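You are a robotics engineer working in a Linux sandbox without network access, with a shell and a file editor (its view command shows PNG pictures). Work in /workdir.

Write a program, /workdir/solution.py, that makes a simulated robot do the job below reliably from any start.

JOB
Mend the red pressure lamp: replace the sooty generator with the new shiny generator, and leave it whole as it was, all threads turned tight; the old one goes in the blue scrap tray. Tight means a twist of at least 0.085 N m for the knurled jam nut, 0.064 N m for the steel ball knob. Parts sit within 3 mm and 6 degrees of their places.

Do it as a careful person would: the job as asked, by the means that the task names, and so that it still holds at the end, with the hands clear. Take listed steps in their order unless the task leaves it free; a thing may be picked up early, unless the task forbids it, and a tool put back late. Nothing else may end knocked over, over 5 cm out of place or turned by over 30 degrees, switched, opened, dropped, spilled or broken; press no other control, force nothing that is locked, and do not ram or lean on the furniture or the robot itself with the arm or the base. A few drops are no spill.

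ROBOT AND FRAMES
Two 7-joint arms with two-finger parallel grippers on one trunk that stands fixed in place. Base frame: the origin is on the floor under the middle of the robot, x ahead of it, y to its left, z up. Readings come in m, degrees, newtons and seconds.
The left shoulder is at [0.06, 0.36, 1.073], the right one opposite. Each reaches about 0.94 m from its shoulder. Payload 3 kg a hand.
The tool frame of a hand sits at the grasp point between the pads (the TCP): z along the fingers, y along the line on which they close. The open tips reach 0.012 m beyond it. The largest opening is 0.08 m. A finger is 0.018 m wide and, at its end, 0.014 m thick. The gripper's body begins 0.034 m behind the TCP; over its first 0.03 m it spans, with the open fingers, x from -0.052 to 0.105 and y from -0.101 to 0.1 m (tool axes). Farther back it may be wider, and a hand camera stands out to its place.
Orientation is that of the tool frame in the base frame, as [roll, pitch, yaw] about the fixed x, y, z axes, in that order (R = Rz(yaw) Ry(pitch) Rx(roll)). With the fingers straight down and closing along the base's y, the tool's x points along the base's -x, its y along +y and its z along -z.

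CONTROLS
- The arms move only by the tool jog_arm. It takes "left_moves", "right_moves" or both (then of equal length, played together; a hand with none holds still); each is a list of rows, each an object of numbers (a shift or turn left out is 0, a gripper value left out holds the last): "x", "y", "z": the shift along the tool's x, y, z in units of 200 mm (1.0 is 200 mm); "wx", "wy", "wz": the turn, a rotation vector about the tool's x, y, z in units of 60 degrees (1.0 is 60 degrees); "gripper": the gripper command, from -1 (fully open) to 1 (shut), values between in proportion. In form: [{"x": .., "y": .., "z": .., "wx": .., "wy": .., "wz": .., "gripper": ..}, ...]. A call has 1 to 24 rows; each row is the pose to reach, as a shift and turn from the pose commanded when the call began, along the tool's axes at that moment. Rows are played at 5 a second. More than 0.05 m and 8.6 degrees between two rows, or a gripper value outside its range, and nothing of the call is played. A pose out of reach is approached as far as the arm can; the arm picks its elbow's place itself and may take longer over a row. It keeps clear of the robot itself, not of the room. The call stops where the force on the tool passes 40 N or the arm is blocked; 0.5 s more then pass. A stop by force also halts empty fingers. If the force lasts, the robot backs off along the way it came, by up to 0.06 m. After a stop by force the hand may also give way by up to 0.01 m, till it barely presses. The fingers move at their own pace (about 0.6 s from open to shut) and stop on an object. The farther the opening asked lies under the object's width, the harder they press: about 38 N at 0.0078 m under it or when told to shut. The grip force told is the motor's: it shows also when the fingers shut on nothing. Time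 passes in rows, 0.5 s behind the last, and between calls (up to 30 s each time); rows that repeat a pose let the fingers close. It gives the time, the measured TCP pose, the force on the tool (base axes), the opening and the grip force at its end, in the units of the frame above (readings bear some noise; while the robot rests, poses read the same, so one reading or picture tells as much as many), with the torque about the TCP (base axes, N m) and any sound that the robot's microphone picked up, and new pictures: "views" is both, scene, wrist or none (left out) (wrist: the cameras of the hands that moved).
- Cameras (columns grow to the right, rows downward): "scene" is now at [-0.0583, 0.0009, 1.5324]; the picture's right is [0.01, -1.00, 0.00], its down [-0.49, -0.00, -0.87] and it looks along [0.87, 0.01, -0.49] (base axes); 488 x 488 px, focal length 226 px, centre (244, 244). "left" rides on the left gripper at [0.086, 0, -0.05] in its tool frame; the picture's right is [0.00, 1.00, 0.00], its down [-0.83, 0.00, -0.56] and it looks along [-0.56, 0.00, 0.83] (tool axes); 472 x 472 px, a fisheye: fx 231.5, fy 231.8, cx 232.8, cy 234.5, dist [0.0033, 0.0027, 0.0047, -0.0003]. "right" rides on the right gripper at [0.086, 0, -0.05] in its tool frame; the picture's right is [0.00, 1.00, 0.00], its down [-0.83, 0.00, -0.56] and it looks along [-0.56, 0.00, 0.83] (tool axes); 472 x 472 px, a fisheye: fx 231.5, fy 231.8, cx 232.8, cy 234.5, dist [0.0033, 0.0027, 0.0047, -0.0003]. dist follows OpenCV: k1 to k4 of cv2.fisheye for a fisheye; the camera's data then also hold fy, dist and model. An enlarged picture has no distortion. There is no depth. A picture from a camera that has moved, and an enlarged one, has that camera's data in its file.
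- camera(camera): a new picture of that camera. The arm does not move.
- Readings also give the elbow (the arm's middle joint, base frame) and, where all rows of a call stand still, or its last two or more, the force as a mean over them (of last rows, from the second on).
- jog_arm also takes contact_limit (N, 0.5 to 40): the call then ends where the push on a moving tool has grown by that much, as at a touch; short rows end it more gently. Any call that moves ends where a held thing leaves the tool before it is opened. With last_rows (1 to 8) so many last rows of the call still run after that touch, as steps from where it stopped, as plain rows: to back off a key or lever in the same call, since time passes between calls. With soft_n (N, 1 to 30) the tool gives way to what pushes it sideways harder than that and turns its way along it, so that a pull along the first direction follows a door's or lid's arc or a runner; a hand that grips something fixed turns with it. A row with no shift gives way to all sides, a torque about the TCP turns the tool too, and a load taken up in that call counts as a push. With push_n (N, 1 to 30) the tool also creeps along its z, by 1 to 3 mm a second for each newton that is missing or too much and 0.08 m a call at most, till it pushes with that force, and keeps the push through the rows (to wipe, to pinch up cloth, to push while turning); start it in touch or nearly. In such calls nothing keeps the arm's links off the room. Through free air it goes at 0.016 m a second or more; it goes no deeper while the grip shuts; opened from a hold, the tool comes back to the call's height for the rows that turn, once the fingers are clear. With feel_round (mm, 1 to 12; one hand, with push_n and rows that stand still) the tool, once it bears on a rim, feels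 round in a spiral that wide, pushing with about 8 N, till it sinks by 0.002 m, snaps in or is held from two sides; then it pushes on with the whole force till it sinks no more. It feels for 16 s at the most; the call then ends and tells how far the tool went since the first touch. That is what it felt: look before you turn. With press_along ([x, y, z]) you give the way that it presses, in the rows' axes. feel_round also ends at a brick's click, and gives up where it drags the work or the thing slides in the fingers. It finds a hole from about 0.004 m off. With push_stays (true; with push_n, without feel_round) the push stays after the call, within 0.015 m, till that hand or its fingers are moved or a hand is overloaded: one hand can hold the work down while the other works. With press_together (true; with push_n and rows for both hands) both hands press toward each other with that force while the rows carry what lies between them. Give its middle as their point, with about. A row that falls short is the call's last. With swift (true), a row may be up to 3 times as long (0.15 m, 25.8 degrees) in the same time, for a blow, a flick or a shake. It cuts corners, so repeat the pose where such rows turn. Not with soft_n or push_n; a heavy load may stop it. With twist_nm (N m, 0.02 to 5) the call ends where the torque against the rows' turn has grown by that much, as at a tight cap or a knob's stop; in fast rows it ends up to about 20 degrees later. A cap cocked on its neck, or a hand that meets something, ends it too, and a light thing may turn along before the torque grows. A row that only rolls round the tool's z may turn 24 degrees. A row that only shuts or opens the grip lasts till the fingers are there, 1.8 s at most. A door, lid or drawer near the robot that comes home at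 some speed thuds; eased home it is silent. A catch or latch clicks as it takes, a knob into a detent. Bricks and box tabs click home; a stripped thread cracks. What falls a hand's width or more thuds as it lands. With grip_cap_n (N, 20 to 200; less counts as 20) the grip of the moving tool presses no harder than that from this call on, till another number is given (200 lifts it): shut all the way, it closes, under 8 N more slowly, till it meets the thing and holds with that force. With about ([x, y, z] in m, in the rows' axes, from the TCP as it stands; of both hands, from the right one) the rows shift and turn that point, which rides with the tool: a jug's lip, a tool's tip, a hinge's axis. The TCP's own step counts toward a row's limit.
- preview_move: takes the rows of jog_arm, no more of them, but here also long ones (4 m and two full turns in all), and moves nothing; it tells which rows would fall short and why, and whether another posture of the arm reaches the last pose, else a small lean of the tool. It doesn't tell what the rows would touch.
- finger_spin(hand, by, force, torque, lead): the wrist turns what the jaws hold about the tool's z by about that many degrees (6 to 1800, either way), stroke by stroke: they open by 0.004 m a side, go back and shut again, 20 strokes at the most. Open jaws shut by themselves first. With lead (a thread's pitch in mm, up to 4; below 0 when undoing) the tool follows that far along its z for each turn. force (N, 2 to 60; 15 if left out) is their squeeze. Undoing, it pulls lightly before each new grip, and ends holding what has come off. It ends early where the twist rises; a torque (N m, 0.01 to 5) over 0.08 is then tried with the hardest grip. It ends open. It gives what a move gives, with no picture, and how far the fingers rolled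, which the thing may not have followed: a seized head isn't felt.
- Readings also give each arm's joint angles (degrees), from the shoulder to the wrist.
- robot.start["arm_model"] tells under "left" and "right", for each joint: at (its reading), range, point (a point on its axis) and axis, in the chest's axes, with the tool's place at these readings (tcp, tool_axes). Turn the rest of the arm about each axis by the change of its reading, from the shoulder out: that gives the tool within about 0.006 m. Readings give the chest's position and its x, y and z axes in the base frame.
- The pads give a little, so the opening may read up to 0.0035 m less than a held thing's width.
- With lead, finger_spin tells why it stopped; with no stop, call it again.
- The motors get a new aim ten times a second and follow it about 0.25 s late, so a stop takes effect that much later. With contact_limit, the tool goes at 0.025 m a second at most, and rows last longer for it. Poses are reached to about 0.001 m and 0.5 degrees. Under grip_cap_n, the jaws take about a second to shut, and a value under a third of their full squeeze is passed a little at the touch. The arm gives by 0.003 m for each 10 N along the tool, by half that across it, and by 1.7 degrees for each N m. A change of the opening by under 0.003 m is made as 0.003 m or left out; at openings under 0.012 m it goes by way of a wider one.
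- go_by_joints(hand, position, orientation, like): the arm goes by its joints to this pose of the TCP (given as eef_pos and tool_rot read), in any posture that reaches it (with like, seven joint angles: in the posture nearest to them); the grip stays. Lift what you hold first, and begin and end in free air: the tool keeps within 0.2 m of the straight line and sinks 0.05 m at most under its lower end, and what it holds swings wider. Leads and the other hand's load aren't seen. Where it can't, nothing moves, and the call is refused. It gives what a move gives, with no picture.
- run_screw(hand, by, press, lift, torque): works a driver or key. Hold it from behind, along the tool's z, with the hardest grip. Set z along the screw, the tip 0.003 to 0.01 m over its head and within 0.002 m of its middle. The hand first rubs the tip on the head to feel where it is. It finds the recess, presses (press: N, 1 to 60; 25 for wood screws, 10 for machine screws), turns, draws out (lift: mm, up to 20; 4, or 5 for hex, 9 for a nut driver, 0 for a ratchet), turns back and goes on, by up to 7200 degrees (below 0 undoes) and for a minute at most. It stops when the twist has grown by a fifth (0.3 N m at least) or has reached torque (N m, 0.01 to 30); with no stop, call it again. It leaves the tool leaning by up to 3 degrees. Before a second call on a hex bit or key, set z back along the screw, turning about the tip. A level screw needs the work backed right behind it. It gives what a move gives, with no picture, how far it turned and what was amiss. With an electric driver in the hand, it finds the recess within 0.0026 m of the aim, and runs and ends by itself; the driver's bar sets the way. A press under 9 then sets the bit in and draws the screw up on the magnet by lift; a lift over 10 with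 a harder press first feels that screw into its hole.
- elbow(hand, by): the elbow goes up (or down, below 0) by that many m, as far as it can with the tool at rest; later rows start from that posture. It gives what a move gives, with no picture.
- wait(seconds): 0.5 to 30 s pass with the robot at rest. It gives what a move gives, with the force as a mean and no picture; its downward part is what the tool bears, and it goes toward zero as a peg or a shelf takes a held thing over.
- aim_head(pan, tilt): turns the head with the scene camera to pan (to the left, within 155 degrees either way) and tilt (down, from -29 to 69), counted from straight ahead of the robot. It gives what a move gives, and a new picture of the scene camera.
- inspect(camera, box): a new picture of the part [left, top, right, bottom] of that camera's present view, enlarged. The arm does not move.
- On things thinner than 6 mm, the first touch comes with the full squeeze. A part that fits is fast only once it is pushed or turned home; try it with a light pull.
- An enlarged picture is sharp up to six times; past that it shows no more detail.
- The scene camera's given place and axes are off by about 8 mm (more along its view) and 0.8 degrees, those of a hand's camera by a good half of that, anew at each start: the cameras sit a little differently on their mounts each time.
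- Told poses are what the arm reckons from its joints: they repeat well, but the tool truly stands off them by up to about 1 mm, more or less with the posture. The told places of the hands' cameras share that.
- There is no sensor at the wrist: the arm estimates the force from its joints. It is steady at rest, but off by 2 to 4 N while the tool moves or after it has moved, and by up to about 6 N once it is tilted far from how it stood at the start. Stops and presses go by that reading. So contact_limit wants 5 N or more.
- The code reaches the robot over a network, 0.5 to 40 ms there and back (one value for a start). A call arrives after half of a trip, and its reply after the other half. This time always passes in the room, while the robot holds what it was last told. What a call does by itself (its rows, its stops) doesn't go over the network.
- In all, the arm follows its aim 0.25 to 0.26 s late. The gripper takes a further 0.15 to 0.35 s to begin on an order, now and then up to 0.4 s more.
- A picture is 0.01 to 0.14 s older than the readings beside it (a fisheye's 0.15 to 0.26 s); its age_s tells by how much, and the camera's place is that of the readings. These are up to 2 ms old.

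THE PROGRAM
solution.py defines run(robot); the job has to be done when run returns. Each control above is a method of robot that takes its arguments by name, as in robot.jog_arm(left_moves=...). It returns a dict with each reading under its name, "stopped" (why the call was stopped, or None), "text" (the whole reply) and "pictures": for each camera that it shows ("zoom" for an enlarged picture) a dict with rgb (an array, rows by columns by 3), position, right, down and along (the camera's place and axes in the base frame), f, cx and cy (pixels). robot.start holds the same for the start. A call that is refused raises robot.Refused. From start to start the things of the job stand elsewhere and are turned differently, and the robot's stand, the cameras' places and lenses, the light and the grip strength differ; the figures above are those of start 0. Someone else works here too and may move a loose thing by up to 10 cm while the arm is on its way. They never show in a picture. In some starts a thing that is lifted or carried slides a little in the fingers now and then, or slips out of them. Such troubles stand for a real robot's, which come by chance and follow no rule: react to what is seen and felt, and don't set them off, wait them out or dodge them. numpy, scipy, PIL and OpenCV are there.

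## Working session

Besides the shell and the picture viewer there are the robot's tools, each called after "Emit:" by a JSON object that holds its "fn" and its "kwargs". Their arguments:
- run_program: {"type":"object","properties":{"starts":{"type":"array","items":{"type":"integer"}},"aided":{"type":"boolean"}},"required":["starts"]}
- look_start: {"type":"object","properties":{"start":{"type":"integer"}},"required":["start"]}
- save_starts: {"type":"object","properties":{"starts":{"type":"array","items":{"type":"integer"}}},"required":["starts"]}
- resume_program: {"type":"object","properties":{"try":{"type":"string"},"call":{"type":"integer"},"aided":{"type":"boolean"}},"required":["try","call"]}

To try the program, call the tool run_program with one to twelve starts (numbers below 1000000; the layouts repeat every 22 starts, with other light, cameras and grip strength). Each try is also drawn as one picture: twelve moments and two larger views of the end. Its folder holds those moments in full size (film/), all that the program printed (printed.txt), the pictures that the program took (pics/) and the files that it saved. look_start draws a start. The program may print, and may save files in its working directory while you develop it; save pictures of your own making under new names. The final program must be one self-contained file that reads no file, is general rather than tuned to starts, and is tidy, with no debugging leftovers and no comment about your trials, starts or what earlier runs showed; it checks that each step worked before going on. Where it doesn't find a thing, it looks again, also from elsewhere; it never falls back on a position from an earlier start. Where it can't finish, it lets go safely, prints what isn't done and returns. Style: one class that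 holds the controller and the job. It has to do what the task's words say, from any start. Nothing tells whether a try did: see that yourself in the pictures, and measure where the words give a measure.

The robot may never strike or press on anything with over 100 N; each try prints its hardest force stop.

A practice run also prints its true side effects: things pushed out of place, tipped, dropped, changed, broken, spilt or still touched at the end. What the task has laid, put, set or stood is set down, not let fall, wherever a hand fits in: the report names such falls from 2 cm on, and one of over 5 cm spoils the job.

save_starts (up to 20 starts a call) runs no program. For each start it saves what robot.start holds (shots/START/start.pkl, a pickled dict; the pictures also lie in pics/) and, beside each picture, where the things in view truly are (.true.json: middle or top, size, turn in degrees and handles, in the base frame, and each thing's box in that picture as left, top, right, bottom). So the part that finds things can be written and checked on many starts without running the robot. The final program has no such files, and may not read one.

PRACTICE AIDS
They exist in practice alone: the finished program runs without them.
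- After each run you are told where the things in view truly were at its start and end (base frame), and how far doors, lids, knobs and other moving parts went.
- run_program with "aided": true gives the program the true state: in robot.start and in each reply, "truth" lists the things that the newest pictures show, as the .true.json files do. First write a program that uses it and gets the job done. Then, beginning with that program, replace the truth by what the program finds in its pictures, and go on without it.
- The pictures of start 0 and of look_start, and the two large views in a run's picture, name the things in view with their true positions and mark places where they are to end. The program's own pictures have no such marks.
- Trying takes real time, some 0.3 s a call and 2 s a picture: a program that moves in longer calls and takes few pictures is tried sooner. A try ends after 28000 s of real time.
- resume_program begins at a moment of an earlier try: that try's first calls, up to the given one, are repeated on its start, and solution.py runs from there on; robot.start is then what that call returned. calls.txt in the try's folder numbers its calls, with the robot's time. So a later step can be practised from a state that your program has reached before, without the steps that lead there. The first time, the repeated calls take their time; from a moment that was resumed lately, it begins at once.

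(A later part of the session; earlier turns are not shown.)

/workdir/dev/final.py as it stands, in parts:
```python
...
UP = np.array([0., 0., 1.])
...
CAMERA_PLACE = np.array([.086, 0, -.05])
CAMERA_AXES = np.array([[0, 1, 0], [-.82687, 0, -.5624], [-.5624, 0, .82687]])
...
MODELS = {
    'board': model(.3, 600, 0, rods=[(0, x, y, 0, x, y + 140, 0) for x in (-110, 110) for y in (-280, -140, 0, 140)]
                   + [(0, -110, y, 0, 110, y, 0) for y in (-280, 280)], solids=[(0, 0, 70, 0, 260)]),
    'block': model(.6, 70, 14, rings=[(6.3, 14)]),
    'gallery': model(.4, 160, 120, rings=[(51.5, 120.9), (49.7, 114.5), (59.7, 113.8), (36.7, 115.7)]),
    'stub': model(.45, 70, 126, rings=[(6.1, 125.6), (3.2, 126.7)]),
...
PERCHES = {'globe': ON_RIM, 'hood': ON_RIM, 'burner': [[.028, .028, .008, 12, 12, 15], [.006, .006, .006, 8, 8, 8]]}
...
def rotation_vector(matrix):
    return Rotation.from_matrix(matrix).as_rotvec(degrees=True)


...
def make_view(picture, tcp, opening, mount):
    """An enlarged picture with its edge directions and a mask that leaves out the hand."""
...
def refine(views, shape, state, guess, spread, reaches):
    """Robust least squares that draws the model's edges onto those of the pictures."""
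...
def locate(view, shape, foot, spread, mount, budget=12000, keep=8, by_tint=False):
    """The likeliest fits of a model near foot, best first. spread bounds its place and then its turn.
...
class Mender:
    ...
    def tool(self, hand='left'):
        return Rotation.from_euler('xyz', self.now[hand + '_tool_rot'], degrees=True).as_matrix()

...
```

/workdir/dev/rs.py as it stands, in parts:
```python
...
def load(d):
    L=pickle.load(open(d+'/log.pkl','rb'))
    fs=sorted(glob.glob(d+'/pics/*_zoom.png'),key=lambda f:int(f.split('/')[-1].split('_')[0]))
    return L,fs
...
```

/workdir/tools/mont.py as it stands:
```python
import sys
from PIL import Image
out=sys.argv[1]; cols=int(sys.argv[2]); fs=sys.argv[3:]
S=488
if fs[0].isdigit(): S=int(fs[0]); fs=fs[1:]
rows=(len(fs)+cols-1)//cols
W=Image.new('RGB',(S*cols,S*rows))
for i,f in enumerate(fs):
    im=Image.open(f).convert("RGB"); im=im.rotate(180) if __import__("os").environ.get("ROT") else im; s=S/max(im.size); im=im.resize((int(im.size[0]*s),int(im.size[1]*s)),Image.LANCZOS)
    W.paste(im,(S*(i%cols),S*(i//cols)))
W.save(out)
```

Emit:
{"fn": "run_program", "kwargs": {"starts": [74,75,76,77,78,79,80,81,82,83], "aided": false}}

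```text
start 74: the program ran to its end; ended at 1267 s after 631 calls; force stops 0; side effects: none; picture: runs/066_start74/film.png
truly, at the start (base frame, m): shiny generator middle [0.595, -0.125, 0.877], turned -90.0 degrees; preheater cup middle [0.628, 0.01, 0.984], turned -90.0 degrees; dusty glass globe middle [0.655, 0.01, 0.995], turned -90.0 degrees; red enamel hood middle [0.655, 0.01, 1.064], turned -90.0 degrees; knurled jam nut middle [0.628, 0.01, 0.963], turned -90.0 degrees; tarnished burner middle [0.642, 0.01, 1.024], turned -90.0 degrees; steel ball knob middle [0.655, 0.01, 1.103], turned -90.0 degrees; sooty generator middle [0.628, 0.01, 0.989], turned -90.0 degrees; scrap top [0.639, -0.212, 0.836], turned 155.0 degrees
truly, at the end (base frame, m): shiny generator middle [0.627, 0.008, 0.989], turned -91.0 degrees; preheater cup middle [0.627, 0.008, 0.984], turned -92.0 degrees; dusty glass globe middle [0.654, 0.006, 0.995], turned -87.0 degrees; red enamel hood middle [0.655, 0.006, 1.064], turned -92.0 degrees; knurled jam nut middle [0.627, 0.008, 0.963], turned 44.0 degrees; tarnished burner middle [0.641, 0.007, 1.024], turned -92.0 degrees; steel ball knob middle [0.654, 0.007, 1.103], turned -85.0 degrees; sooty generator middle [0.639, -0.216, 0.84], turned -114.0 degrees; scrap top [0.639, -0.212, 0.836], turned 155.0 degrees; blue scrap tray middle [0.639, -0.212, 0.843], turned 155.0 degrees; red lamp fount middle [0.654, 0.007, 0.896], turned -92.0 degrees; repair board middle [0.655, 0.01, 0.833], turned -90.0 degrees; filler cap middle [0.863, 0.047, 0.968], turned -90.0 degrees; looped generator tube middle [0.93, 0.046, 1.069], turned -90.0 degrees
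truly, parts that move: fuel valve wheel turns from 0 (shut) to 180 (open) degrees: 0 at the start, 0 to 0 on the way, 0 at the end; generator jam nut turns from 0 (shut) to 1440 (open) degrees: 0 at the start, 0 to 0 on the way, 0 at the end; right mantle holder turns from 0 (shut) to 8 (open) degrees: -0 at the start, -0 to -0 on the way, -0 at the end; lantern bail turns from 0 (shut) to 160 (open) degrees: -0 at the start, -0 to -0 on the way, -0 at the end; pump plunger slides from 0 (shut) to 90 (open) mm: 0 at the start, 0 to 0 on the way, 0 at the end; lighter trigger slides from 0 (shut) to 9 (open) mm: -0 at the start, -0 to -0 on the way, -0 at the end; left mantle holder turns from 0 (shut) to 8 (open) degrees: 0 at the start, 0 to 0 on the way, 0 at the end
The lamp is mended.

start 75: the program ran to its end; ended at 1272 s after 627 calls; force stops 0; side effects: none; picture: runs/066_start75/film.png
truly, at the start (base frame, m): shiny generator middle [0.695, 0.025, 0.877], turned -90.0 degrees; preheater cup middle [0.728, 0.16, 0.984], turned -90.0 degrees; dusty glass globe middle [0.755, 0.16, 0.995], turned -90.0 degrees; red enamel hood middle [0.755, 0.16, 1.064], turned -90.0 degrees; knurled jam nut middle [0.728, 0.16, 0.963], turned -90.0 degrees; tarnished burner middle [0.742, 0.16, 1.024], turned -90.0 degrees; steel ball knob middle [0.755, 0.16, 1.103], turned -90.0 degrees; scrap top [0.81, -0.045, 0.836], turned -90.0 degrees
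truly, at the end (base frame, m): shiny generator middle [0.729, 0.159, 0.989], turned -94.0 degrees; preheater cup middle [0.728, 0.159, 0.984], turned -98.0 degrees; dusty glass globe middle [0.756, 0.156, 0.995], turned -92.0 degrees; red enamel hood middle [0.756, 0.156, 1.064], turned -98.0 degrees; knurled jam nut middle [0.729, 0.159, 0.963], turned 28.0 degrees; tarnished burner middle [0.742, 0.157, 1.024], turned -96.0 degrees; steel ball knob middle [0.756, 0.156, 1.103], turned -101.0 degrees; sooty generator middle [0.81, -0.045, 0.84], turned 17.0 degrees; scrap top [0.81, -0.045, 0.836], turned -90.0 degrees; red lamp fount middle [0.755, 0.156, 0.896], turned -97.0 degrees; repair board middle [0.755, 0.16, 0.833], turned -90.0 degrees; filler cap middle [0.963, 0.197, 0.968], turned -90.0 degrees; looped generator tube middle [1.03, 0.196, 1.069], turned -90.0 degrees
truly, parts that move: fuel valve wheel turns from 0 (shut) to 180 (open) degrees: 0 at the start, 0 to 0 on the way, 0 at the end; lantern bail turns from 0 (shut) to 160 (open) degrees: -0 at the start, -0 to -0 on the way, -0 at the end; generator jam nut turns from 0 (shut) to 1440 (open) degrees: 0 at the start, 0 to 0 on the way, 0 at the end; right mantle holder turns from 0 (shut) to 8 (open) degrees: -0 at the start, -0 to -0 on the way, -0 at the end; left mantle holder turns from 0 (shut) to 8 (open) degrees: 0 at the start, 0 to 0 on the way, 0 at the end; pump plunger slides from 0 (shut) to 90 (open) mm: 0 at the start, 0 to 0 on the way, 0 at the end; lighter trigger slides from 0 (shut) to 9 (open) mm: -0 at the start, -0 to -0 on the way, -0 at the end
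The lamp is mended.

start 76: the program ran to its end; ended at 1268 s after 625 calls; force stops 0; side effects: none; picture: runs/066_start76/film.png
truly, at the start (base frame, m): shiny generator middle [0.645, 0.025, 0.877], turned -90.0 degrees; preheater cup middle [0.678, 0.16, 0.984], turned -90.0 degrees; dusty glass globe middle [0.705, 0.16, 0.995], turned -90.0 degrees; red enamel hood middle [0.705, 0.16, 1.064], turned -90.0 degrees; knurled jam nut middle [0.678, 0.16, 0.963], turned -90.0 degrees; tarnished burner middle [0.692, 0.16, 1.024], turned -90.0 degrees; steel ball knob middle [0.705, 0.16, 1.103], turned -90.0 degrees; scrap top [0.76, -0.045, 0.836], turned -90.0 degrees
truly, at the end (base frame, m): shiny generator middle [0.678, 0.159, 0.989], turned -95.0 degrees; preheater cup middle [0.677, 0.159, 0.984], turned -97.0 degrees; dusty glass globe middle [0.704, 0.157, 0.995], turned -91.0 degrees; red enamel hood middle [0.705, 0.156, 1.064], turned -96.0 degrees; knurled jam nut middle [0.678, 0.159, 0.963], turned 47.0 degrees; tarnished burner middle [0.692, 0.158, 1.024], turned -95.0 degrees; steel ball knob middle [0.705, 0.157, 1.103], turned -93.0 degrees; sooty generator middle [0.757, -0.041, 0.84], turned 16.0 degrees; scrap top [0.761, -0.045, 0.836], turned -90.0 degrees; red lamp fount middle [0.704, 0.157, 0.896], turned -96.0 degrees; repair board middle [0.705, 0.16, 0.833], turned -90.0 degrees; filler cap middle [0.913, 0.197, 0.968], turned -90.0 degrees; looped generator tube middle [0.98, 0.196, 1.069], turned -90.0 degrees
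truly, parts that move: fuel valve wheel turns from 0 (shut) to 180 (open) degrees: 0 at the start, 0 to 0 on the way, 0 at the end; lantern bail turns from 0 (shut) to 160 (open) degrees: -0 at the start, -0 to -0 on the way, -0 at the end; generator jam nut turns from 0 (shut) to 1440 (open) degrees: 0 at the start, 0 to 0 on the way, 0 at the end; right mantle holder turns from 0 (shut) to 8 (open) degrees: -0 at the start, -0 to -0 on the way, -0 at the end; left mantle holder turns from 0 (shut) to 8 (open) degrees: 0 at the start, 0 to 0 on the way, 0 at the end; pump plunger slides from 0 (shut) to 90 (open) mm: 0 at the start, 0 to 0 on the way, 0 at the end; lighter trigger slides from 0 (shut) to 9 (open) mm: -0 at the start, -0 to -0 on the way, -0 at the end
The lamp is mended.

start 77: the program ran to its end; ended at 1288 s after 631 calls; force stops 0; side effects: none; picture: runs/066_start77/film.png
truly, at the start (base frame, m): shiny generator middle [0.695, 0.025, 0.877], turned -90.0 degrees; preheater cup middle [0.728, 0.16, 0.984], turned -90.0 degrees; dusty glass globe middle [0.755, 0.16, 0.995], turned -90.0 degrees; red enamel hood middle [0.755, 0.16, 1.064], turned -90.0 degrees; knurled jam nut middle [0.728, 0.16, 0.963], turned -90.0 degrees; tarnished burner middle [0.742, 0.16, 1.024], turned -90.0 degrees; steel ball knob middle [0.755, 0.16, 1.103], turned -90.0 degrees; scrap top [0.706, -0.051, 0.836], turned 7.0 degrees
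truly, at the end (base frame, m): shiny generator middle [0.728, 0.158, 0.989], turned -94.0 degrees; preheater cup middle [0.727, 0.158, 0.984], turned -92.0 degrees; dusty glass globe middle [0.754, 0.158, 0.995], turned -83.0 degrees; red enamel hood middle [0.755, 0.159, 1.064], turned -89.0 degrees; knurled jam nut middle [0.728, 0.157, 0.963], turned 28.0 degrees; tarnished burner middle [0.742, 0.157, 1.024], turned -89.0 degrees; steel ball knob middle [0.755, 0.157, 1.103], turned -97.0 degrees; sooty generator middle [0.707, -0.045, 0.84], turned -105.0 degrees; scrap top [0.706, -0.051, 0.836], turned 7.0 degrees; red lamp fount middle [0.754, 0.157, 0.896], turned -90.0 degrees; repair board middle [0.755, 0.16, 0.833], turned -90.0 degrees; filler cap middle [0.963, 0.197, 0.968], turned -90.0 degrees; looped generator tube middle [1.03, 0.196, 1.069], turned -90.0 degrees; blue scrap tray middle [0.706, -0.051, 0.843], turned 7.0 degrees
truly, parts that move: fuel valve wheel turns from 0 (shut) to 180 (open) degrees: 0 at the start, 0 to 0 on the way, 0 at the end; lantern bail turns from 0 (shut) to 160 (open) degrees: -0 at the start, -0 to -0 on the way, -0 at the end; generator jam nut turns from 0 (shut) to 1440 (open) degrees: 0 at the start, 0 to 0 on the way, 0 at the end; left mantle holder turns from 0 (shut) to 8 (open) degrees: 0 at the start, 0 to 0 on the way, 0 at the end; pump plunger slides from 0 (shut) to 90 (open) mm: 0 at the start, 0 to 0 on the way, 0 at the end; lighter trigger slides from 0 (shut) to 9 (open) mm: -0 at the start, -0 to -0 on the way, -0 at the end
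The lamp is mended.

start 78: the program ran to its end; ended at 1259 s after 623 calls; force stops 0; side effects: none; picture: runs/066_start78/film.png
truly, at the start (base frame, m): shiny generator middle [0.695, 0.025, 0.877], turned -90.0 degrees; preheater cup middle [0.728, 0.16, 0.984], turned -90.0 degrees; dusty glass globe middle [0.755, 0.16, 0.995], turned -90.0 degrees; red enamel hood middle [0.755, 0.16, 1.064], turned -90.0 degrees; knurled jam nut middle [0.728, 0.16, 0.963], turned -90.0 degrees; tarnished burner middle [0.742, 0.16, 1.024], turned -90.0 degrees; steel ball knob middle [0.755, 0.16, 1.103], turned -90.0 degrees; scrap top [0.693, -0.069, 0.836], turned -66.0 degrees
truly, at the end (base frame, m): shiny generator middle [0.728, 0.16, 0.989], turned -95.0 degrees; preheater cup middle [0.727, 0.161, 0.984], turned -88.0 degrees; dusty glass globe middle [0.754, 0.157, 0.995], turned -93.0 degrees; red enamel hood middle [0.754, 0.156, 1.064], turned -98.0 degrees; knurled jam nut middle [0.728, 0.161, 0.963], turned 32.0 degrees; tarnished burner middle [0.741, 0.158, 1.024], turned -98.0 degrees; steel ball knob middle [0.754, 0.156, 1.103], turned -88.0 degrees; sooty generator middle [0.693, -0.071, 0.84], turned -5.0 degrees; scrap top [0.693, -0.069, 0.836], turned -66.0 degrees; red lamp fount middle [0.754, 0.156, 0.896], turned -99.0 degrees; repair board middle [0.755, 0.16, 0.833], turned -90.0 degrees; filler cap middle [0.963, 0.197, 0.968], turned -90.0 degrees; blue scrap tray middle [0.693, -0.069, 0.843], turned -66.0 degrees; looped generator tube middle [1.03, 0.196, 1.069], turned -90.0 degrees
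truly, parts that move: lantern bail turns from 0 (shut) to 160 (open) degrees: -0 at the start, -0 to -0 on the way, -0 at the end; generator jam nut turns from 0 (shut) to 1440 (open) degrees: 0 at the start, 0 to 0 on the way, 0 at the end; fuel valve wheel turns from 0 (shut) to 180 (open) degrees: 0 at the start, 0 to 0 on the way, 0 at the end; right mantle holder turns from 0 (shut) to 8 (open) degrees: -0 at the start, -0 to -0 on the way, -0 at the end; left mantle holder turns from 0 (shut) to 8 (open) degrees: 0 at the start, 0 to 0 on the way, 0 at the end; pump plunger slides from 0 (shut) to 90 (open) mm: 0 at the start, 0 to 0 on the way, 0 at the end; lighter trigger slides from 0 (shut) to 9 (open) mm: -0 at the start, -0 to -0 on the way, -0 at the end
The lamp is mended.

start 79: the program ran to its end; ended at 1329 s after 672 calls; force stops 0; side effects: none; picture: runs/066_start79/film.png
truly, at the start (base frame, m): shiny generator middle [0.695, -0.025, 0.877], turned -90.0 degrees; preheater cup middle [0.728, 0.11, 0.984], turned -90.0 degrees; dusty glass globe middle [0.755, 0.11, 0.995], turned -90.0 degrees; red enamel hood middle [0.755, 0.11, 1.064], turned -90.0 degrees; knurled jam nut middle [0.728, 0.11, 0.963], turned -90.0 degrees; tarnished burner middle [0.742, 0.11, 1.024], turned -90.0 degrees; steel ball knob middle [0.755, 0.11, 1.103], turned -90.0 degrees; scrap top [0.81, -0.095, 0.836], turned -90.0 degrees
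truly, at the end (base frame, m): shiny generator middle [0.728, 0.108, 0.989], turned -94.0 degrees; preheater cup middle [0.728, 0.108, 0.984], turned -93.0 degrees; dusty glass globe middle [0.756, 0.107, 0.995], turned -86.0 degrees; red enamel hood middle [0.756, 0.106, 1.064], turned -91.0 degrees; knurled jam nut middle [0.728, 0.108, 0.963], turned 61.0 degrees; tarnished burner middle [0.741, 0.107, 1.024], turned -93.0 degrees; steel ball knob middle [0.755, 0.107, 1.103], turned -30.0 degrees; sooty generator middle [0.808, -0.094, 0.84], turned 17.0 degrees; scrap top [0.81, -0.095, 0.836], turned -90.0 degrees; red lamp fount middle [0.754, 0.107, 0.896], turned -93.0 degrees; repair board middle [0.755, 0.11, 0.833], turned -90.0 degrees; filler cap middle [0.963, 0.147, 0.968], turned -90.0 degrees; looped generator tube middle [1.03, 0.146, 1.069], turned -90.0 degrees
truly, parts that move: lantern bail turns from 0 (shut) to 160 (open) degrees: -0 at the start, -0 to -0 on the way, -0 at the end; generator jam nut turns from 0 (shut) to 1440 (open) degrees: 0 at the start, 0 to 0 on the way, 0 at the end; fuel valve wheel turns from 0 (shut) to 180 (open) degrees: 0 at the start, 0 to 0 on the way, 0 at the end; right mantle holder turns from 0 (shut) to 8 (open) degrees: -0 at the start, -0 to -0 on the way, -0 at the end; left mantle holder turns from 0 (shut) to 8 (open) degrees: 0 at the start, 0 to 0 on the way, 0 at the end; pump plunger slides from 0 (shut) to 90 (open) mm: 0 at the start, 0 to 0 on the way, 0 at the end; lighter trigger slides from 0 (shut) to 9 (open) mm: -0 at the start, -0 to -0 on the way, -0 at the end
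The lamp is mended.

start 80: the program ran to its end; ended at 1271 s after 637 calls; force stops 0; side effects: none; picture: runs/066_start80/film.png
truly, at the start (base frame, m): shiny generator middle [0.645, -0.075, 0.877], turned -90.0 degrees; preheater cup middle [0.678, 0.06, 0.984], turned -90.0 degrees; dusty glass globe middle [0.705, 0.06, 0.995], turned -90.0 degrees; red enamel hood middle [0.705, 0.06, 1.064], turned -90.0 degrees; knurled jam nut middle [0.678, 0.06, 0.963], turned -90.0 degrees; tarnished burner middle [0.692, 0.06, 1.024], turned -90.0 degrees; steel ball knob middle [0.705, 0.06, 1.103], turned -90.0 degrees; scrap top [0.76, -0.145, 0.836], turned -90.0 degrees
truly, at the end (base frame, m): shiny generator middle [0.679, 0.06, 0.989], turned -98.0 degrees; preheater cup middle [0.679, 0.059, 0.984], turned -97.0 degrees; dusty glass globe middle [0.706, 0.056, 0.995], turned -90.0 degrees; red enamel hood middle [0.707, 0.056, 1.064], turned -97.0 degrees; knurled jam nut middle [0.68, 0.06, 0.963], turned 53.0 degrees; tarnished burner middle [0.693, 0.058, 1.024], turned -97.0 degrees; steel ball knob middle [0.706, 0.056, 1.103], turned -101.0 degrees; sooty generator middle [0.763, -0.145, 0.84], turned 16.0 degrees; scrap top [0.761, -0.145, 0.836], turned -90.0 degrees; red lamp fount middle [0.706, 0.056, 0.896], turned -97.0 degrees; repair board middle [0.705, 0.06, 0.833], turned -90.0 degrees; filler cap middle [0.913, 0.097, 0.968], turned -90.0 degrees; blue scrap tray middle [0.761, -0.145, 0.843], turned -90.0 degrees; looped generator tube middle [0.98, 0.096, 1.069], turned -90.0 degrees
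truly, parts that move: fuel valve wheel turns from 0 (shut) to 180 (open) degrees: 0 at the start, 0 to 0 on the way, 0 at the end; lantern bail turns from 0 (shut) to 160 (open) degrees: -0 at the start, -0 to -0 on the way, -0 at the end; generator jam nut turns from 0 (shut) to 1440 (open) degrees: 0 at the start, 0 to 0 on the way, 0 at the end; right mantle holder turns from 0 (shut) to 8 (open) degrees: -0 at the start, -0 to -0 on the way, -0 at the end; left mantle holder turns from 0 (shut) to 8 (open) degrees: 0 at the start, 0 to 0 on the way, 0 at the end; pump plunger slides from 0 (shut) to 90 (open) mm: 0 at the start, 0 to 0 on the way, 0 at the end; lighter trigger slides from 0 (shut) to 9 (open) mm: -0 at the start, -0 to -0 on the way, -0 at the end
The lamp is mended.

start 81: the program ran to its end; ended at 1279 s after 637 calls; force stops 0; side effects: none; picture: runs/066_start81/film.png
truly, at the start (base frame, m): shiny generator middle [0.695, 0.025, 0.877], turned -90.0 degrees; preheater cup middle [0.728, 0.16, 0.984], turned -90.0 degrees; dusty glass globe middle [0.755, 0.16, 0.995], turned -90.0 degrees; red enamel hood middle [0.755, 0.16, 1.064], turned -90.0 degrees; knurled jam nut middle [0.728, 0.16, 0.963], turned -90.0 degrees; tarnished burner middle [0.742, 0.16, 1.024], turned -90.0 degrees; steel ball knob middle [0.755, 0.16, 1.103], turned -90.0 degrees; scrap top [0.81, -0.045, 0.836], turned -90.0 degrees
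truly, at the end (base frame, m): shiny generator middle [0.729, 0.161, 0.989], turned -99.0 degrees; preheater cup middle [0.729, 0.161, 0.984], turned -102.0 degrees; dusty glass globe middle [0.756, 0.155, 0.995], turned -94.0 degrees; red enamel hood middle [0.757, 0.156, 1.064], turned -100.0 degrees; knurled jam nut middle [0.729, 0.161, 0.963], turned 29.0 degrees; tarnished burner middle [0.742, 0.158, 1.024], turned -100.0 degrees; steel ball knob middle [0.756, 0.156, 1.103], turned -93.0 degrees; sooty generator middle [0.814, -0.043, 0.84], turned 3.0 degrees; scrap top [0.81, -0.045, 0.836], turned -90.0 degrees; red lamp fount middle [0.755, 0.156, 0.896], turned -101.0 degrees; repair board middle [0.755, 0.16, 0.833], turned -90.0 degrees; filler cap middle [0.963, 0.197, 0.968], turned -90.0 degrees; looped generator tube middle [1.03, 0.196, 1.069], turned -90.0 degrees
truly, parts that move: lantern bail turns from 0 (shut) to 160 (open) degrees: -0 at the start, -0 to -0 on the way, -0 at the end; generator jam nut turns from 0 (shut) to 1440 (open) degrees: 0 at the start, 0 to 0 on the way, 0 at the end; fuel valve wheel turns from 0 (shut) to 180 (open) degrees: 0 at the start, 0 to 0 on the way, 0 at the end; right mantle holder turns from 0 (shut) to 8 (open) degrees: -0 at the start, -0 to -0 on the way, -0 at the end; left mantle holder turns from 0 (shut) to 8 (open) degrees: 0 at the start, 0 to 0 on the way, 0 at the end; pump plunger slides from 0 (shut) to 90 (open) mm: 0 at the start, 0 to 0 on the way, 0 at the end; lighter trigger slides from 0 (shut) to 9 (open) mm: -0 at the start, -0 to -0 on the way, -0 at the end
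The lamp is mended.

start 82: the program ran to its end; ended at 664 s after 360 calls; force stops 0; side effects: none; picture: runs/066_start82/film.png
truly, at the start (base frame, m): shiny generator middle [0.695, -0.075, 0.877], turned -90.0 degrees; preheater cup middle [0.728, 0.06, 0.984], turned -90.0 degrees; dusty glass globe middle [0.755, 0.06, 0.995], turned -90.0 degrees; red enamel hood middle [0.755, 0.06, 1.064], turned -90.0 degrees; knurled jam nut middle [0.728, 0.06, 0.963], turned -90.0 degrees; tarnished burner middle [0.742, 0.06, 1.024], turned -90.0 degrees; steel ball knob middle [0.755, 0.06, 1.103], turned -90.0 degrees; scrap top [0.81, -0.145, 0.836], turned -90.0 degrees
truly, at the end (base frame, m): shiny generator middle [0.695, -0.075, 0.877], turned -90.0 degrees; preheater cup middle [0.727, 0.06, 0.984], turned -91.0 degrees; dusty glass globe middle [0.811, 0.22, 0.882], turned -98.0 degrees; red enamel hood middle [0.709, 0.28, 0.858], turned -120.0 degrees; knurled jam nut middle [0.728, 0.06, 0.963], turned -90.0 degrees; tarnished burner middle [0.72, 0.061, 1.024], turned -91.0 degrees; steel ball knob middle [0.668, 0.167, 0.843], turned -180.0 degrees; sooty generator middle [0.727, 0.06, 0.989], turned -90.0 degrees; scrap top [0.81, -0.145, 0.836], turned -90.0 degrees; red lamp fount middle [0.754, 0.06, 0.896], turned -90.0 degrees; repair board middle [0.755, 0.06, 0.833], turned -90.0 degrees; filler cap middle [0.963, 0.097, 0.968], turned -90.0 degrees; looped generator tube middle [1.03, 0.096, 1.069], turned -90.0 degrees
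truly, parts that move: fuel valve wheel turns from 0 (shut) to 180 (open) degrees: 0 at the start, 0 to 0 on the way, 0 at the end; lantern bail turns from 0 (shut) to 160 (open) degrees: -0 at the start, -0 to -0 on the way, -0 at the end; generator jam nut turns from 0 (shut) to 1440 (open) degrees: 0 at the start, 0 to 0 on the way, 0 at the end; right mantle holder turns from 0 (shut) to 8 (open) degrees: -0 at the start, -0 to -0 on the way, -0 at the end; left mantle holder turns from 0 (shut) to 8 (open) degrees: 0 at the start, 0 to 0 on the way, 0 at the end
Trying to pull the burner: the burner slipped out of the fingers
Trying to pull the burner: the burner is not seen standing anywhere
Trying to pull the burner: the burner is not seen standing anywhere
Trying to pull the burner: the burner is not seen standing anywhere
Not done: pull the burner, take off the cup, unscrew the jam nut, scrap the sooty generator, fit the new generator, tighten the jam nut, fit the cup, fit the burner, fit the globe, fit the hood, tighten the knob

start 83: the program ran to its end; ended at 1278 s after 636 calls; force stops 0; side effects: none; picture: runs/066_start83/film.png
truly, at the start (base frame, m): shiny generator middle [0.595, -0.125, 0.877], turned -90.0 degrees; preheater cup middle [0.628, 0.01, 0.984], turned -90.0 degrees; dusty glass globe middle [0.655, 0.01, 0.995], turned -90.0 degrees; red enamel hood middle [0.655, 0.01, 1.064], turned -90.0 degrees; knurled jam nut middle [0.628, 0.01, 0.963], turned -90.0 degrees; tarnished burner middle [0.642, 0.01, 1.024], turned -90.0 degrees; steel ball knob middle [0.655, 0.01, 1.103], turned -90.0 degrees; scrap top [0.71, -0.195, 0.836], turned -90.0 degrees
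truly, at the end (base frame, m): shiny generator middle [0.627, 0.009, 0.989], turned -94.0 degrees; preheater cup middle [0.626, 0.009, 0.984], turned -95.0 degrees; dusty glass globe middle [0.655, 0.007, 0.995], turned -90.0 degrees; red enamel hood middle [0.655, 0.007, 1.064], turned -94.0 degrees; knurled jam nut middle [0.627, 0.009, 0.963], turned 49.0 degrees; tarnished burner middle [0.641, 0.008, 1.024], turned -94.0 degrees; steel ball knob middle [0.654, 0.007, 1.103], turned -87.0 degrees; sooty generator middle [0.708, -0.191, 0.84], turned 17.0 degrees; scrap top [0.71, -0.195, 0.836], turned -90.0 degrees; red lamp fount middle [0.654, 0.007, 0.896], turned -95.0 degrees; blue scrap tray middle [0.71, -0.195, 0.843], turned -90.0 degrees; repair board middle [0.655, 0.01, 0.833], turned -90.0 degrees; filler cap middle [0.863, 0.047, 0.968], turned -90.0 degrees; looped generator tube middle [0.93, 0.046, 1.069], turned -90.0 degrees
truly, parts that move: lantern bail turns from 0 (shut) to 160 (open) degrees: -0 at the start, -0 to -0 on the way, -0 at the end; generator jam nut turns from 0 (shut) to 1440 (open) degrees: 0 at the start, 0 to 0 on the way, 0 at the end; fuel valve wheel turns from 0 (shut) to 180 (open) degrees: 0 at the start, 0 to 0 on the way, 0 at the end; right mantle holder turns from 0 (shut) to 8 (open) degrees: -0 at the start, -0 to -0 on the way, -0 at the end; left mantle holder turns from 0 (shut) to 8 (open) degrees: 0 at the start, 0 to 0 on the way, 0 at the end; pump plunger slides from 0 (shut) to 90 (open) mm: 0 at the start, 0 to 0 on the way, 0 at the end; lighter trigger slides from 0 (shut) to 9 (open) mm: -0 at the start, -0 to -0 on the way, -0 at the end
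The lamp is mended.
```

```bash
cd /workdir; ls runs/066_start82; ls runs/066_start82/pics | tail -120 | tr '\n' ' '; echo; sed -n 125,200p runs/066_start82/calls.txt | cut -c1-160
```

```text
calls.txt
film
film.png
pics
printed.txt
solution.py
303_zoom.json 303_zoom.png 304_zoom.json 304_zoom.png 305_zoom.json 305_zoom.png 306_zoom.json 306_zoom.png 307_zoom.json 307_zoom.png 308_zoom.json 308_zoom.png 312_zoom.json 312_zoom.png 316_zoom.json 316_zoom.png 321_zoom.json 321_zoom.png 322_zoom.json 322_zoom.png 324_zoom.json 324_zoom.png 325_zoom.json 325_zoom.png 326_zoom.json 326_zoom.png 327_zoom.json 327_zoom.png 328_zoom.json 328_zoom.png 329_zoom.json 329_zoom.png 330_zoom.json 330_zoom.png 331_zoom.json 331_zoom.png 332_zoom.json 332_zoom.png 333_zoom.json 333_zoom.png 334_zoom.json 334_zoom.png 338_zoom.json 338_zoom.png 339_zoom.json 339_zoom.png 340_zoom.json 340_zoom.png 341_zoom.json 341_zoom.png 342_zoom.json 342_zoom.png 343_zoom.json 343_zoom.png 344_zoom.json 344_zoom.png 345_zoom.json 345_zoom.png 346_zoom.json 346_zoom.png 347_zoom.json 347_zoom.png 348_zoom.json 348_zoom.png 349_zoom.json 349_zoom.png 350_zoom.json 350_zoom.png 355_zoom.json 355_zoom.png 356_zoom.json 356_zoom.png 357_zoom.json 357_zoom.png 358_zoom.json 358_zoom.png 359_zoom.json 359_zoom.png 360_zoom.json 360_zoom.png 361_zoom.json 361_zoom.png 362_zoom.json 362_zoom.png 363_zoom.json 363_zoom.png 364_zoom.json 364_zoom.png 365_zoom.json 365_zoom.png 366_zoom.json 366_zoom.png 367_zoom.json 367_zoom.png 371_zoom.json 371_zoom.png 372_zoom.json 372_zoom.png 373_zoom.json 373_zoom.png 374_zoom.json 374_zoom.png 375_zoom.json 375_zoom.png 376_zoom.json 376_zoom.png 377_zoom.json 377_zoom.png 378_zoom.json 378_zoom.png 379_zoom.json 379_zoom.png 380_zoom.json 380_zoom.png 381_zoom.json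 381_zoom.png 382_zoom.json 382_zoom.png 384_zoom.json 384_zoom.png 
125 375.3 s jog_arm
126 377.2 s jog_arm
127 377.9 s jog_arm
128 379.3 s jog_arm
129 380.0 s jog_arm
130 382.4 s jog_arm
131 383.9 s jog_arm
132 385.9 s wait
133 387.0 s jog_arm
134 388.2 s jog_arm
135 389.2 s wait
136 389.2 s inspect
137 393.8 s jog_arm
138 398.3 s jog_arm
139 399.0 s jog_arm
140 400.0 s wait
141 400.1 s inspect
142 404.0 s inspect
143 406.4 s inspect
144 406.9 s inspect
145 407.3 s inspect
146 407.7 s inspect
147 410.5 s inspect
148 411.0 s inspect
149 411.5 s inspect
150 412.0 s inspect
151 413.4 s inspect
152 413.7 s inspect
153 413.9 s inspect
154 416.9 s jog_arm
155 418.2 s jog_arm
156 419.2 s wait
157 419.2 s inspect
158 422.6 s inspect
159 424.7 s inspect
160 425.1 s inspect
161 425.6 s inspect
162 426.0 s inspect
163 427.7 s inspect
164 428.1 s inspect
165 428.4 s inspect
166 428.8 s inspect
167 430.9 s inspect
168 431.2 s inspect
169 431.6 s inspect
170 434.0 s jog_arm
171 434.8 s jog_arm
172 435.8 s wait
173 435.8 s inspect
174 439.9 s inspect
175 442.3 s inspect
176 442.7 s inspect
177 443.2 s inspect
178 443.6 s inspect
179 446.2 s inspect
180 446.6 s inspect
181 447.0 s inspect
182 447.4 s inspect
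183 448.9 s inspect
184 449.4 s inspect
185 449.8 s inspect
186 453.6 s jog_arm
187 454.3 s jog_arm
188 455.3 s wait
189 455.4 s inspect
190 458.7 s inspect
191 460.2 s inspect
192 460.6 s inspect
193 460.8 s inspect
194 461.0 s inspect
195 463.1 s inspect
196 463.5 s inspect
197 463.9 s inspect
198 464.3 s inspect
199 466.2 s inspect
200 466.4 s inspect
```

View /workdir/runs/066_start82/film.png

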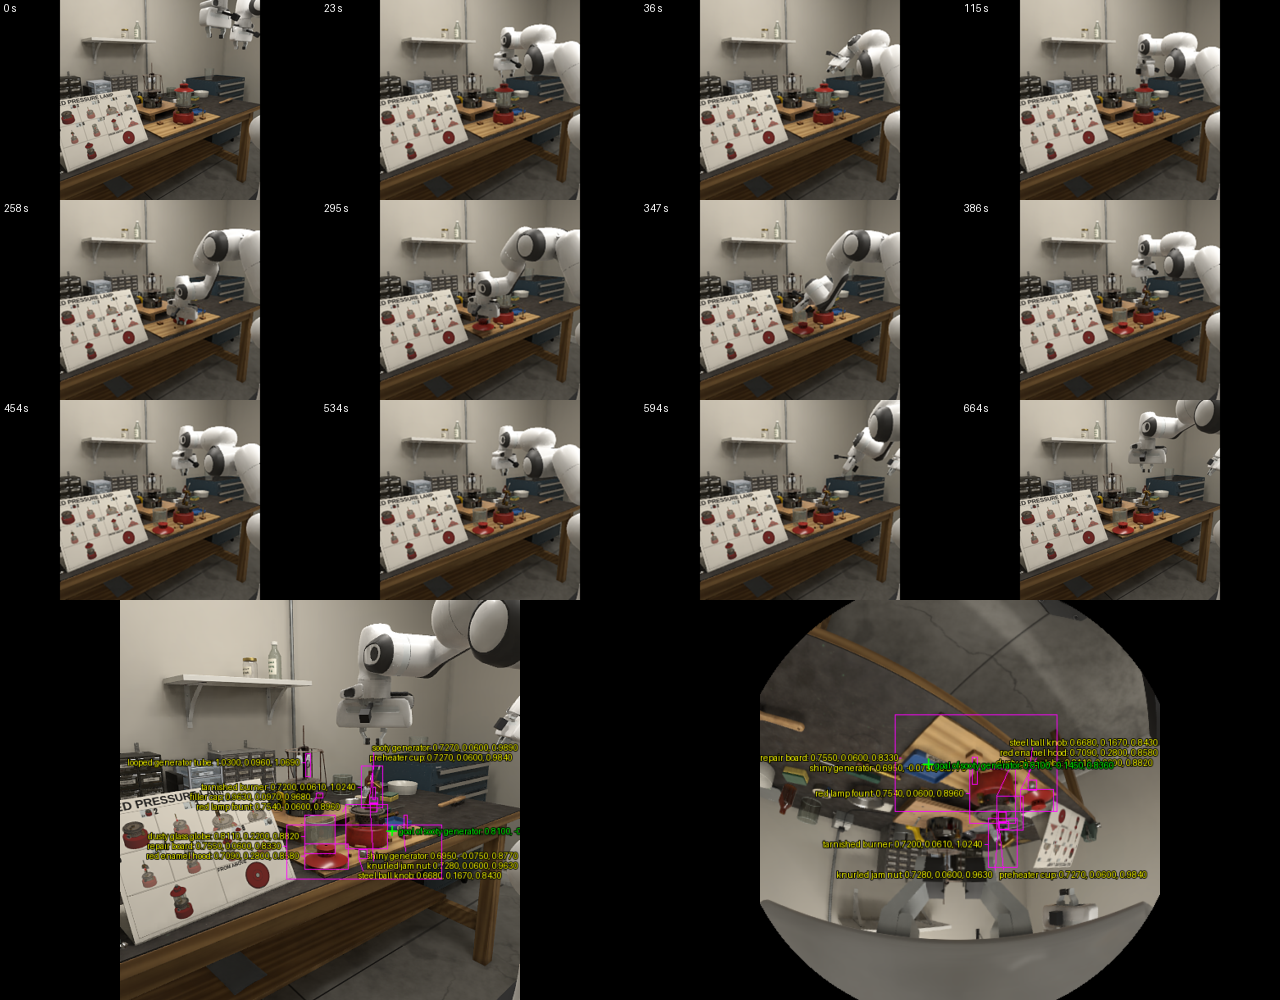

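```bash
cd /workdir && ls runs/066_start82/pics/*.png | wc -l; ls runs/066_start82/pics/*.png | sed -n 20,60p | xargs -n1 basename | tr '\n' ' '; sed -n 110,135p runs/066_start82/calls.txt | tr '\n' ';'; cat dev/wrap.py | head -80; cat dev/lost.py | head -40
```

```text
204
075_zoom.png 083_zoom.png 088_zoom.png 095_zoom.png 100_zoom.png 106_zoom.png 115_zoom.png 119_zoom.png 120_zoom.png 128_zoom.png 133_zoom.png 154_zoom.png 159_zoom.png 160_zoom.png 161_zoom.png 163_zoom.png 164_zoom.png 165_zoom.png 166_zoom.png 167_zoom.png 168_zoom.png 169_zoom.png 170_zoom.png 171_zoom.png 172_zoom.png 176_zoom.png 177_zoom.png 178_zoom.png 179_zoom.png 180_zoom.png 181_zoom.png 182_zoom.png 183_zoom.png 185_zoom.png 186_zoom.png 187_zoom.png 188_zoom.png 189_zoom.png 193_zoom.png 194_zoom.png 195_zoom.png 110 351.6 s jog_arm;111 352.7 s wait;112 352.7 s inspect;113 354.2 s jog_arm;114 359.3 s jog_arm;115 360.2 s jog_arm;116 361.2 s wait;117 361.2 s inspect;118 362.4 s jog_arm;119 364.1 s jog_arm;120 364.9 s jog_arm;121 366.0 s jog_arm;122 368.7 s jog_arm;123 372.5 s jog_arm;124 374.6 s jog_arm;125 375.3 s jog_arm;126 377.2 s jog_arm;127 377.9 s jog_arm;128 379.3 s jog_arm;129 380.0 s jog_arm;130 382.4 s jog_arm;131 383.9 s jog_arm;132 385.9 s wait;133 387.0 s jog_arm;134 388.2 s jog_arm;135 389.2 s wait;

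# ---- development logging
import pickle as _pickle, copy as _copy, traceback as _tb, time as _time
_RESUME = {}
_NAMES = {'knob': 'steel ball knob', 'hood': 'red enamel hood', 'globe': 'dusty glass globe', 'burner': 'tarnished burner', 'cup': 'preheater cup',
          'nut': 'knurled jam nut', 'old generator': 'sooty generator', 'new generator': 'shiny generator', 'gallery': 'red lamp fount', 'board': 'red lamp fount',
          'stud': 'tarnished burner', 'stub': 'red lamp fount'}
_D = SimpleNamespace(n=0, pic=0, T={}, fresh=set(), lines=[], states=[], job=None, fits=[], best=[])


def lean(turn):
    return np.degrees(np.arccos(np.clip(turn[2, 2], -1, 1)))


def _say(*a):
    _D.lines.append(' '.join(str(x) for x in a))


def _mm(v):
    return np.round(np.asarray(v) * 1000, 1).tolist()


def _rel(p):
    return _mm(p - _D.job.board) if _D.job.board is not None else _mm(p)


def _foot(name):
    t = _D.T.get(_NAMES.get(name))
    if not t or _NAMES[name] not in _D.fresh or 'foot_top_z' not in t:
        return None
    p = np.array([*t['centre'][:2], t['foot_top_z'][0]])
    if name in ('burner', 'stud'):
        p += .0127 * toward(t['yaw'] + 90)
    if name == 'stub':
        p -= .027 * toward(t['yaw'] + 90)
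    if name in ('stud', 'stub', 'gallery', 'board'):
        p[2] = .832
    return p


_call0 = Mender.call


def _call(self, control, **k):
    try:
        r = _call0(self, control, **k)
    except Exception as e:
        _say('REFUSED', control, e)
        raise
    _D.n += 1
    if control == 'inspect':
        _D.pic += 1
    if r.get('truth') and control == 'inspect':
        _D.fresh = {t['name'] for t in r['truth']}
        _D.T.update({t['name']: t for t in r['truth']})
    h = 'right' if 'right_moves' in k else 'left'
    if control not in ('inspect', 'wait'):
        n = self.now
        _say(_D.n, n['time_s'], control[:4], h[0], len(k.get(h + '_moves', [])), {a: b for a, b in k.items() if 'moves' not in a and a not in ('position', 'orientation', 'like', 'hand')} or '',
             _rel(self.tcp(h)), round(self.heading(h)), 'F', np.round(n[h + '_ft_force']).astype(int).tolist(), 'op', round(n[h + '_opening'] * 1000, 1), round(n[h + '_gripper_force']),
             'q', np.round(n[h + '_joint angles']).astype(int).tolist(), 'STOP ' + r['stopped'][:150] if r['stopped'] else '')
    for l in r['text'].split('\n'):
        if 'heard' in l or 'reach' in l or 'left the' in l or 'short' in l:
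            _say('   !!', _D.n, l[:200])
    return r


Mender.call = _call
_locate0 = locate


def locate(view, shape, foot, spread, mount, *a):
    fits = _locate0(view, shape, foot, spread, mount, *a)
    if not fits:
        return fits
    name = next(k for k, v in MODELS.items() if v['rings'] is shape['rings'] and v['tint'] == shape['tint'])
    t, f = _foot(name), fits[0]
    _D.best.append((round(float(f.support), 2), round(float(f.foot[2]), 2)))
    if _D.job.board is not None or len(a) == 0:
from rs import *
np.set_printoptions(suppress=True)
CASES={'n18':('047_start18','nut','tighten the jam'),'n11':('043_start11','nut','unscrew the jam'),'g16':('043_start16','old generator','scrap the'),
       'k0':('043_start0','knob','take off the knob'),'k1':('043_start1','knob','take off the knob'),'k2':('043_start2','knob','tighten the knob'),'gl':('045_start33','globe','take off the globe')}
def case(c):
    d,name,what=CASES[c]; L,fs=load('runs/'+d); j=job(L,what); j.held=dict(left=None,right=None); j.fallen={name:np.eye(3)}
    if c=='n11': j.places['cup']=j.parking('cup')
    if c=='n18': j.tray=SimpleNamespace(middle=np.array([.732,-.108,.85]),yaw=6)
    return L,fs,j,name
if __name__=='__main__':
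  for c in sys.argv[1:]:
    L,fs,j,name=case(c); seen=set(); out=[]
    for r in L['fits']:
        if r['name']!=name or r['held'] or r['pic'] in seen or r['pic']<min(q['pic'] for q in L['fits'] if q['name']==name and q['spread'][0]>.02)-2: continue
        seen.add(r['pic'])
        if len(seen)>(26 if c!='gl' else 14): break
        v=view(L,fs,r['pic']); j.look=lambda *a:v
        g=r['guess']; deck=g[2]>j.board[2]+.05; g=level(g,j.board[2]+deck*DECK)
        fits=j.sight(name,g,r['spread'][0])
        if fits and fits[0].support>MODELS[name]['least']+.05:
            f=fits[0]; out.append('%d%s %s l%d a%d s%.2f'%(r['pic'],'W'*(r['spread'][0]>.02),np.round((f.foot+f.turn[:,2]*PARTS[name].length/2-j.board)*1000).astype(int).tolist(),round(lean(f.turn)),bearing(f.turn[:,2]),f.support))
    print(c,'; '.join(out))
```

```bash
cd /workdir && P=runs/066_start82/pics; python3 tools/mont.py /tmp/m.png 3 420 $P/133_zoom.png $P/154_zoom.png $P/159_zoom.png $P/176_zoom.png $P/193_zoom.png $(ls $P/*.png | sed -n 72p); for i in 133 154 159 176 193; do cat $P/${i}_zoom.json | tr -d ' \n' | cut -c1-400; echo; done; ls $P/*.png | sed -n 60,80p | xargs -n1 basename | tr '\n' ' '; cat dev/rs.py
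```

```text
{"position":[0.6691,0.0592,1.1695],"right":[-0.0066,1.0,-0.0062],"down":[0.819,0.0089,0.5736],"along":[0.5737,-0.0012,-0.8191],"f":485.5,"cx":231.1,"cy":265.7,"age_s":0.2}

{"position":[0.6685,0.0582,1.1538],"right":[-0.0067,1.0,-0.0026],"down":[0.826,0.0069,0.5637],"along":[0.5637,0.0016,-0.826],"f":437.9,"cx":232.6,"cy":219.1,"age_s":0.195}

{"position":[0.7086,0.0539,1.2406],"right":[0.502,-0.8649,0.0036],"down":[-0.8626,-0.5003,0.0751],"along":[-0.0631,-0.0408,-0.9972],"f":574.7,"cx":165.6,"cy":468.0,"age_s":0.222}

{"position":[0.7136,0.0078,1.2239],"right":[0.9023,-0.1309,0.4107],"down":[-0.2415,-0.9427,0.2302],"along":[0.3571,-0.3069,-0.8822],"f":364.0,"cx":381.8,"cy":559.3,"age_s":0.228}

{"position":[0.7282,0.1245,1.1981],"right":[0.9623,0.2608,0.0763],"down":[0.1608,-0.7726,0.6142],"along":[0.2191,-0.5788,-0.7855],"f":498.2,"cx":245.7,"cy":405.7,"age_s":0.203}

195_zoom.png 196_zoom.png 197_zoom.png 198_zoom.png 199_zoom.png 200_zoom.png 201_zoom.png 202_zoom.png 203_zoom.png 204_zoom.png 205_zoom.png 210_zoom.png 211_zoom.png 212_zoom.png 213_zoom.png 214_zoom.png 215_zoom.png 216_zoom.png 217_zoom.png 218_zoom.png 219_zoom.png import sys,pickle,json,glob,time
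sys.path.insert(0,'/workdir/dev')
import numpy as np, cv2, final as F
from final import *
def load(d):
    L=pickle.load(open(d+'/log.pkl','rb'))
    fs=sorted(glob.glob(d+'/pics/*_zoom.png'),key=lambda f:int(f.split('/')[-1].split('_')[0]))
    return L,fs
def view(L,fs,pic):
    r=next(f for f in L['fits'] if f['pic']==pic)
    j=json.load(open(fs[pic-1][:-3]+'json')); j['rgb']=cv2.imread(fs[pic-1])[...,::-1].copy()
    return make_view(j,r['tcp'],r['op'],r['mount'])
def job(L,what):
    class R: start=dict(left_tool_rot=[180,0,180],right_tool_rot=[180,0,180])
    j=Mender(R); vars(j).update([s for s in L['states'] if what in s['what']][0]['state']); return j
if __name__=='__main__':
    L,fs=load('runs/041_start18'); j=job(L,'tighten the jam')
    j.fallen['nut']=np.eye(3)
    for pic in (50,55,60,69):
        v=view(L,fs,pic); j.look=lambda *a:v
        t=time.process_time(); _,fits=j.sight('nut',j.on_board(0,-.06,0),.13,80000); tubes=j.tubes('nut')
        print(pic,'cpu %.1f'%(time.process_time()-t),[(np.round((f.middle-j.board)*1000).astype(int).tolist(),round(lean(f.turn)),round(bearing(f.turn[:,2])),round(float(f.support),2)) for f in fits if gap(f.middle[None],tubes)>0 and has_tint(v,MODELS['nut'],f,j.mount)][:4])
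    for pic in (51,56,61,71):
        v=view(L,fs,pic); j.look=lambda *a:v
        t=time.process_time(); _,fits=j.sight('nut',j.on_board(-.025,-.115,0),.008)
        print(pic,'cpu %.1f'%(time.process_time()-t),[(np.round((f.middle-j.board)*1000).astype(int).tolist(),round(lean(f.turn)),round(bearing(f.turn[:,2])),round(float(f.support),2)) for f in fits][:5])
```

View /tmp/m.png

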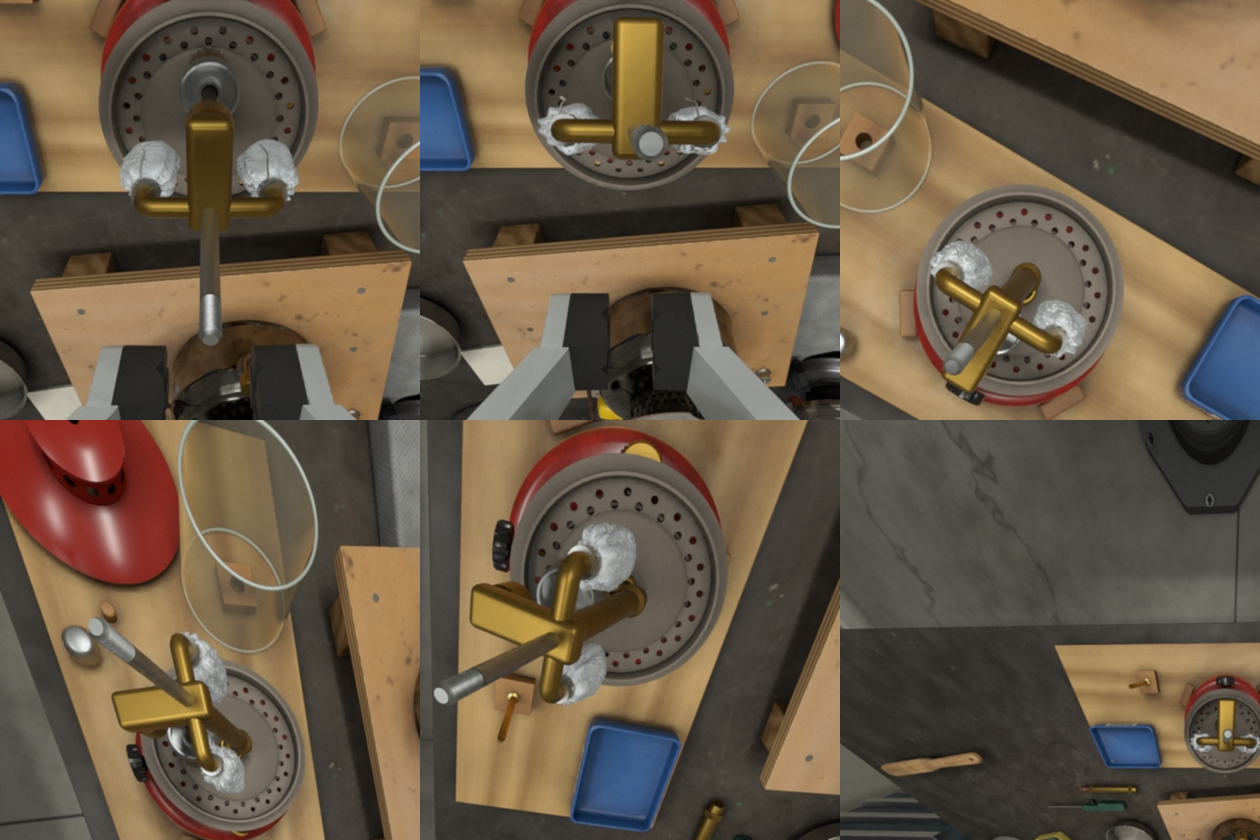

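```bash
cd /workdir && cat > dev/b82.py <<'E'
from rs import *
np.set_printoptions(suppress=True,precision=3)
fs=sorted(glob.glob('runs/066_start82/pics/*_zoom.png'))
def V(f,mount,op):
    j=json.load(open(f[:-3]+'json')); j['rgb']=cv2.imread(f)[...,::-1].copy()
    told=np.array([j[a] for a in('right','down','along')]); tool=Rotation.from_matrix(told.T@CAMERA_AXES).as_matrix()
    return make_view(j,np.array(j['position'])-tool@CAMERA_PLACE,op,mount)
hood=np.array([.755,.06,1.038]); views=[];feet=[]; m=np.zeros(6)
for f in fs[2:14]:
    v=V(f,m,.08); fit=locate(v,MODELS['hood'],hood,[.02]*3,m)[0]
    if fit.support>.5 and v['tcp'][2]>1.13 and v['tcp'][2]<1.22: views.append(v); feet.append(fit.foot)
eq=np.vstack([np.hstack([np.eye(3),-v['tool']]) for v in views])
hood,shift=np.linalg.lstsq(eq,np.concatenate(feet),rcond=None)[0].reshape(2,3)
s=np.r_[hood,0,0,0,shift,0,0,0]; s=refine(views,MODELS['hood'],s,s,np.repeat([.01,0,.01,1],3),(6,4,3,2,1.5,1.5)); m=s[6:]; board=s[:3]-.206*UP
print(len(views),board,m)
for sp in (PERCHES['burner'],[[.04,.028,.01,12,22,15],[.006,.006,.006,8,8,8]]):
  for n in (154,159,176,193,210):
    v=V('runs/066_start82/pics/%d_zoom.png'%n,m,.02); t=time.process_time()
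    fit=SimpleNamespace(foot=board+(.1143+.004)*UP,turn=np.eye(3))
    for spread in sp: fit=locate(v,dict(MODELS['burner'],turn=fit.turn),fit.foot,spread,m,60000,16)[0]
    print(n,(fit.foot-board)*1000,rotation_vector(fit.turn).round(1),round(fit.support,2),'cpu %.1f'%(time.process_time()-t))
E
cd dev && cd .. && PYTHONPATH=dev OMP_NUM_THREADS=1 python3 dev/b82.py
```

```text
Traceback (most recent call last):
  File "/workdir/dev/b82.py", line 1, in <module>
    from rs import *
  File "/workdir/dev/rs.py", line 3, in <module>
    import numpy as np, cv2, final as F
ModuleNotFoundError: No module named 'cv2'
```

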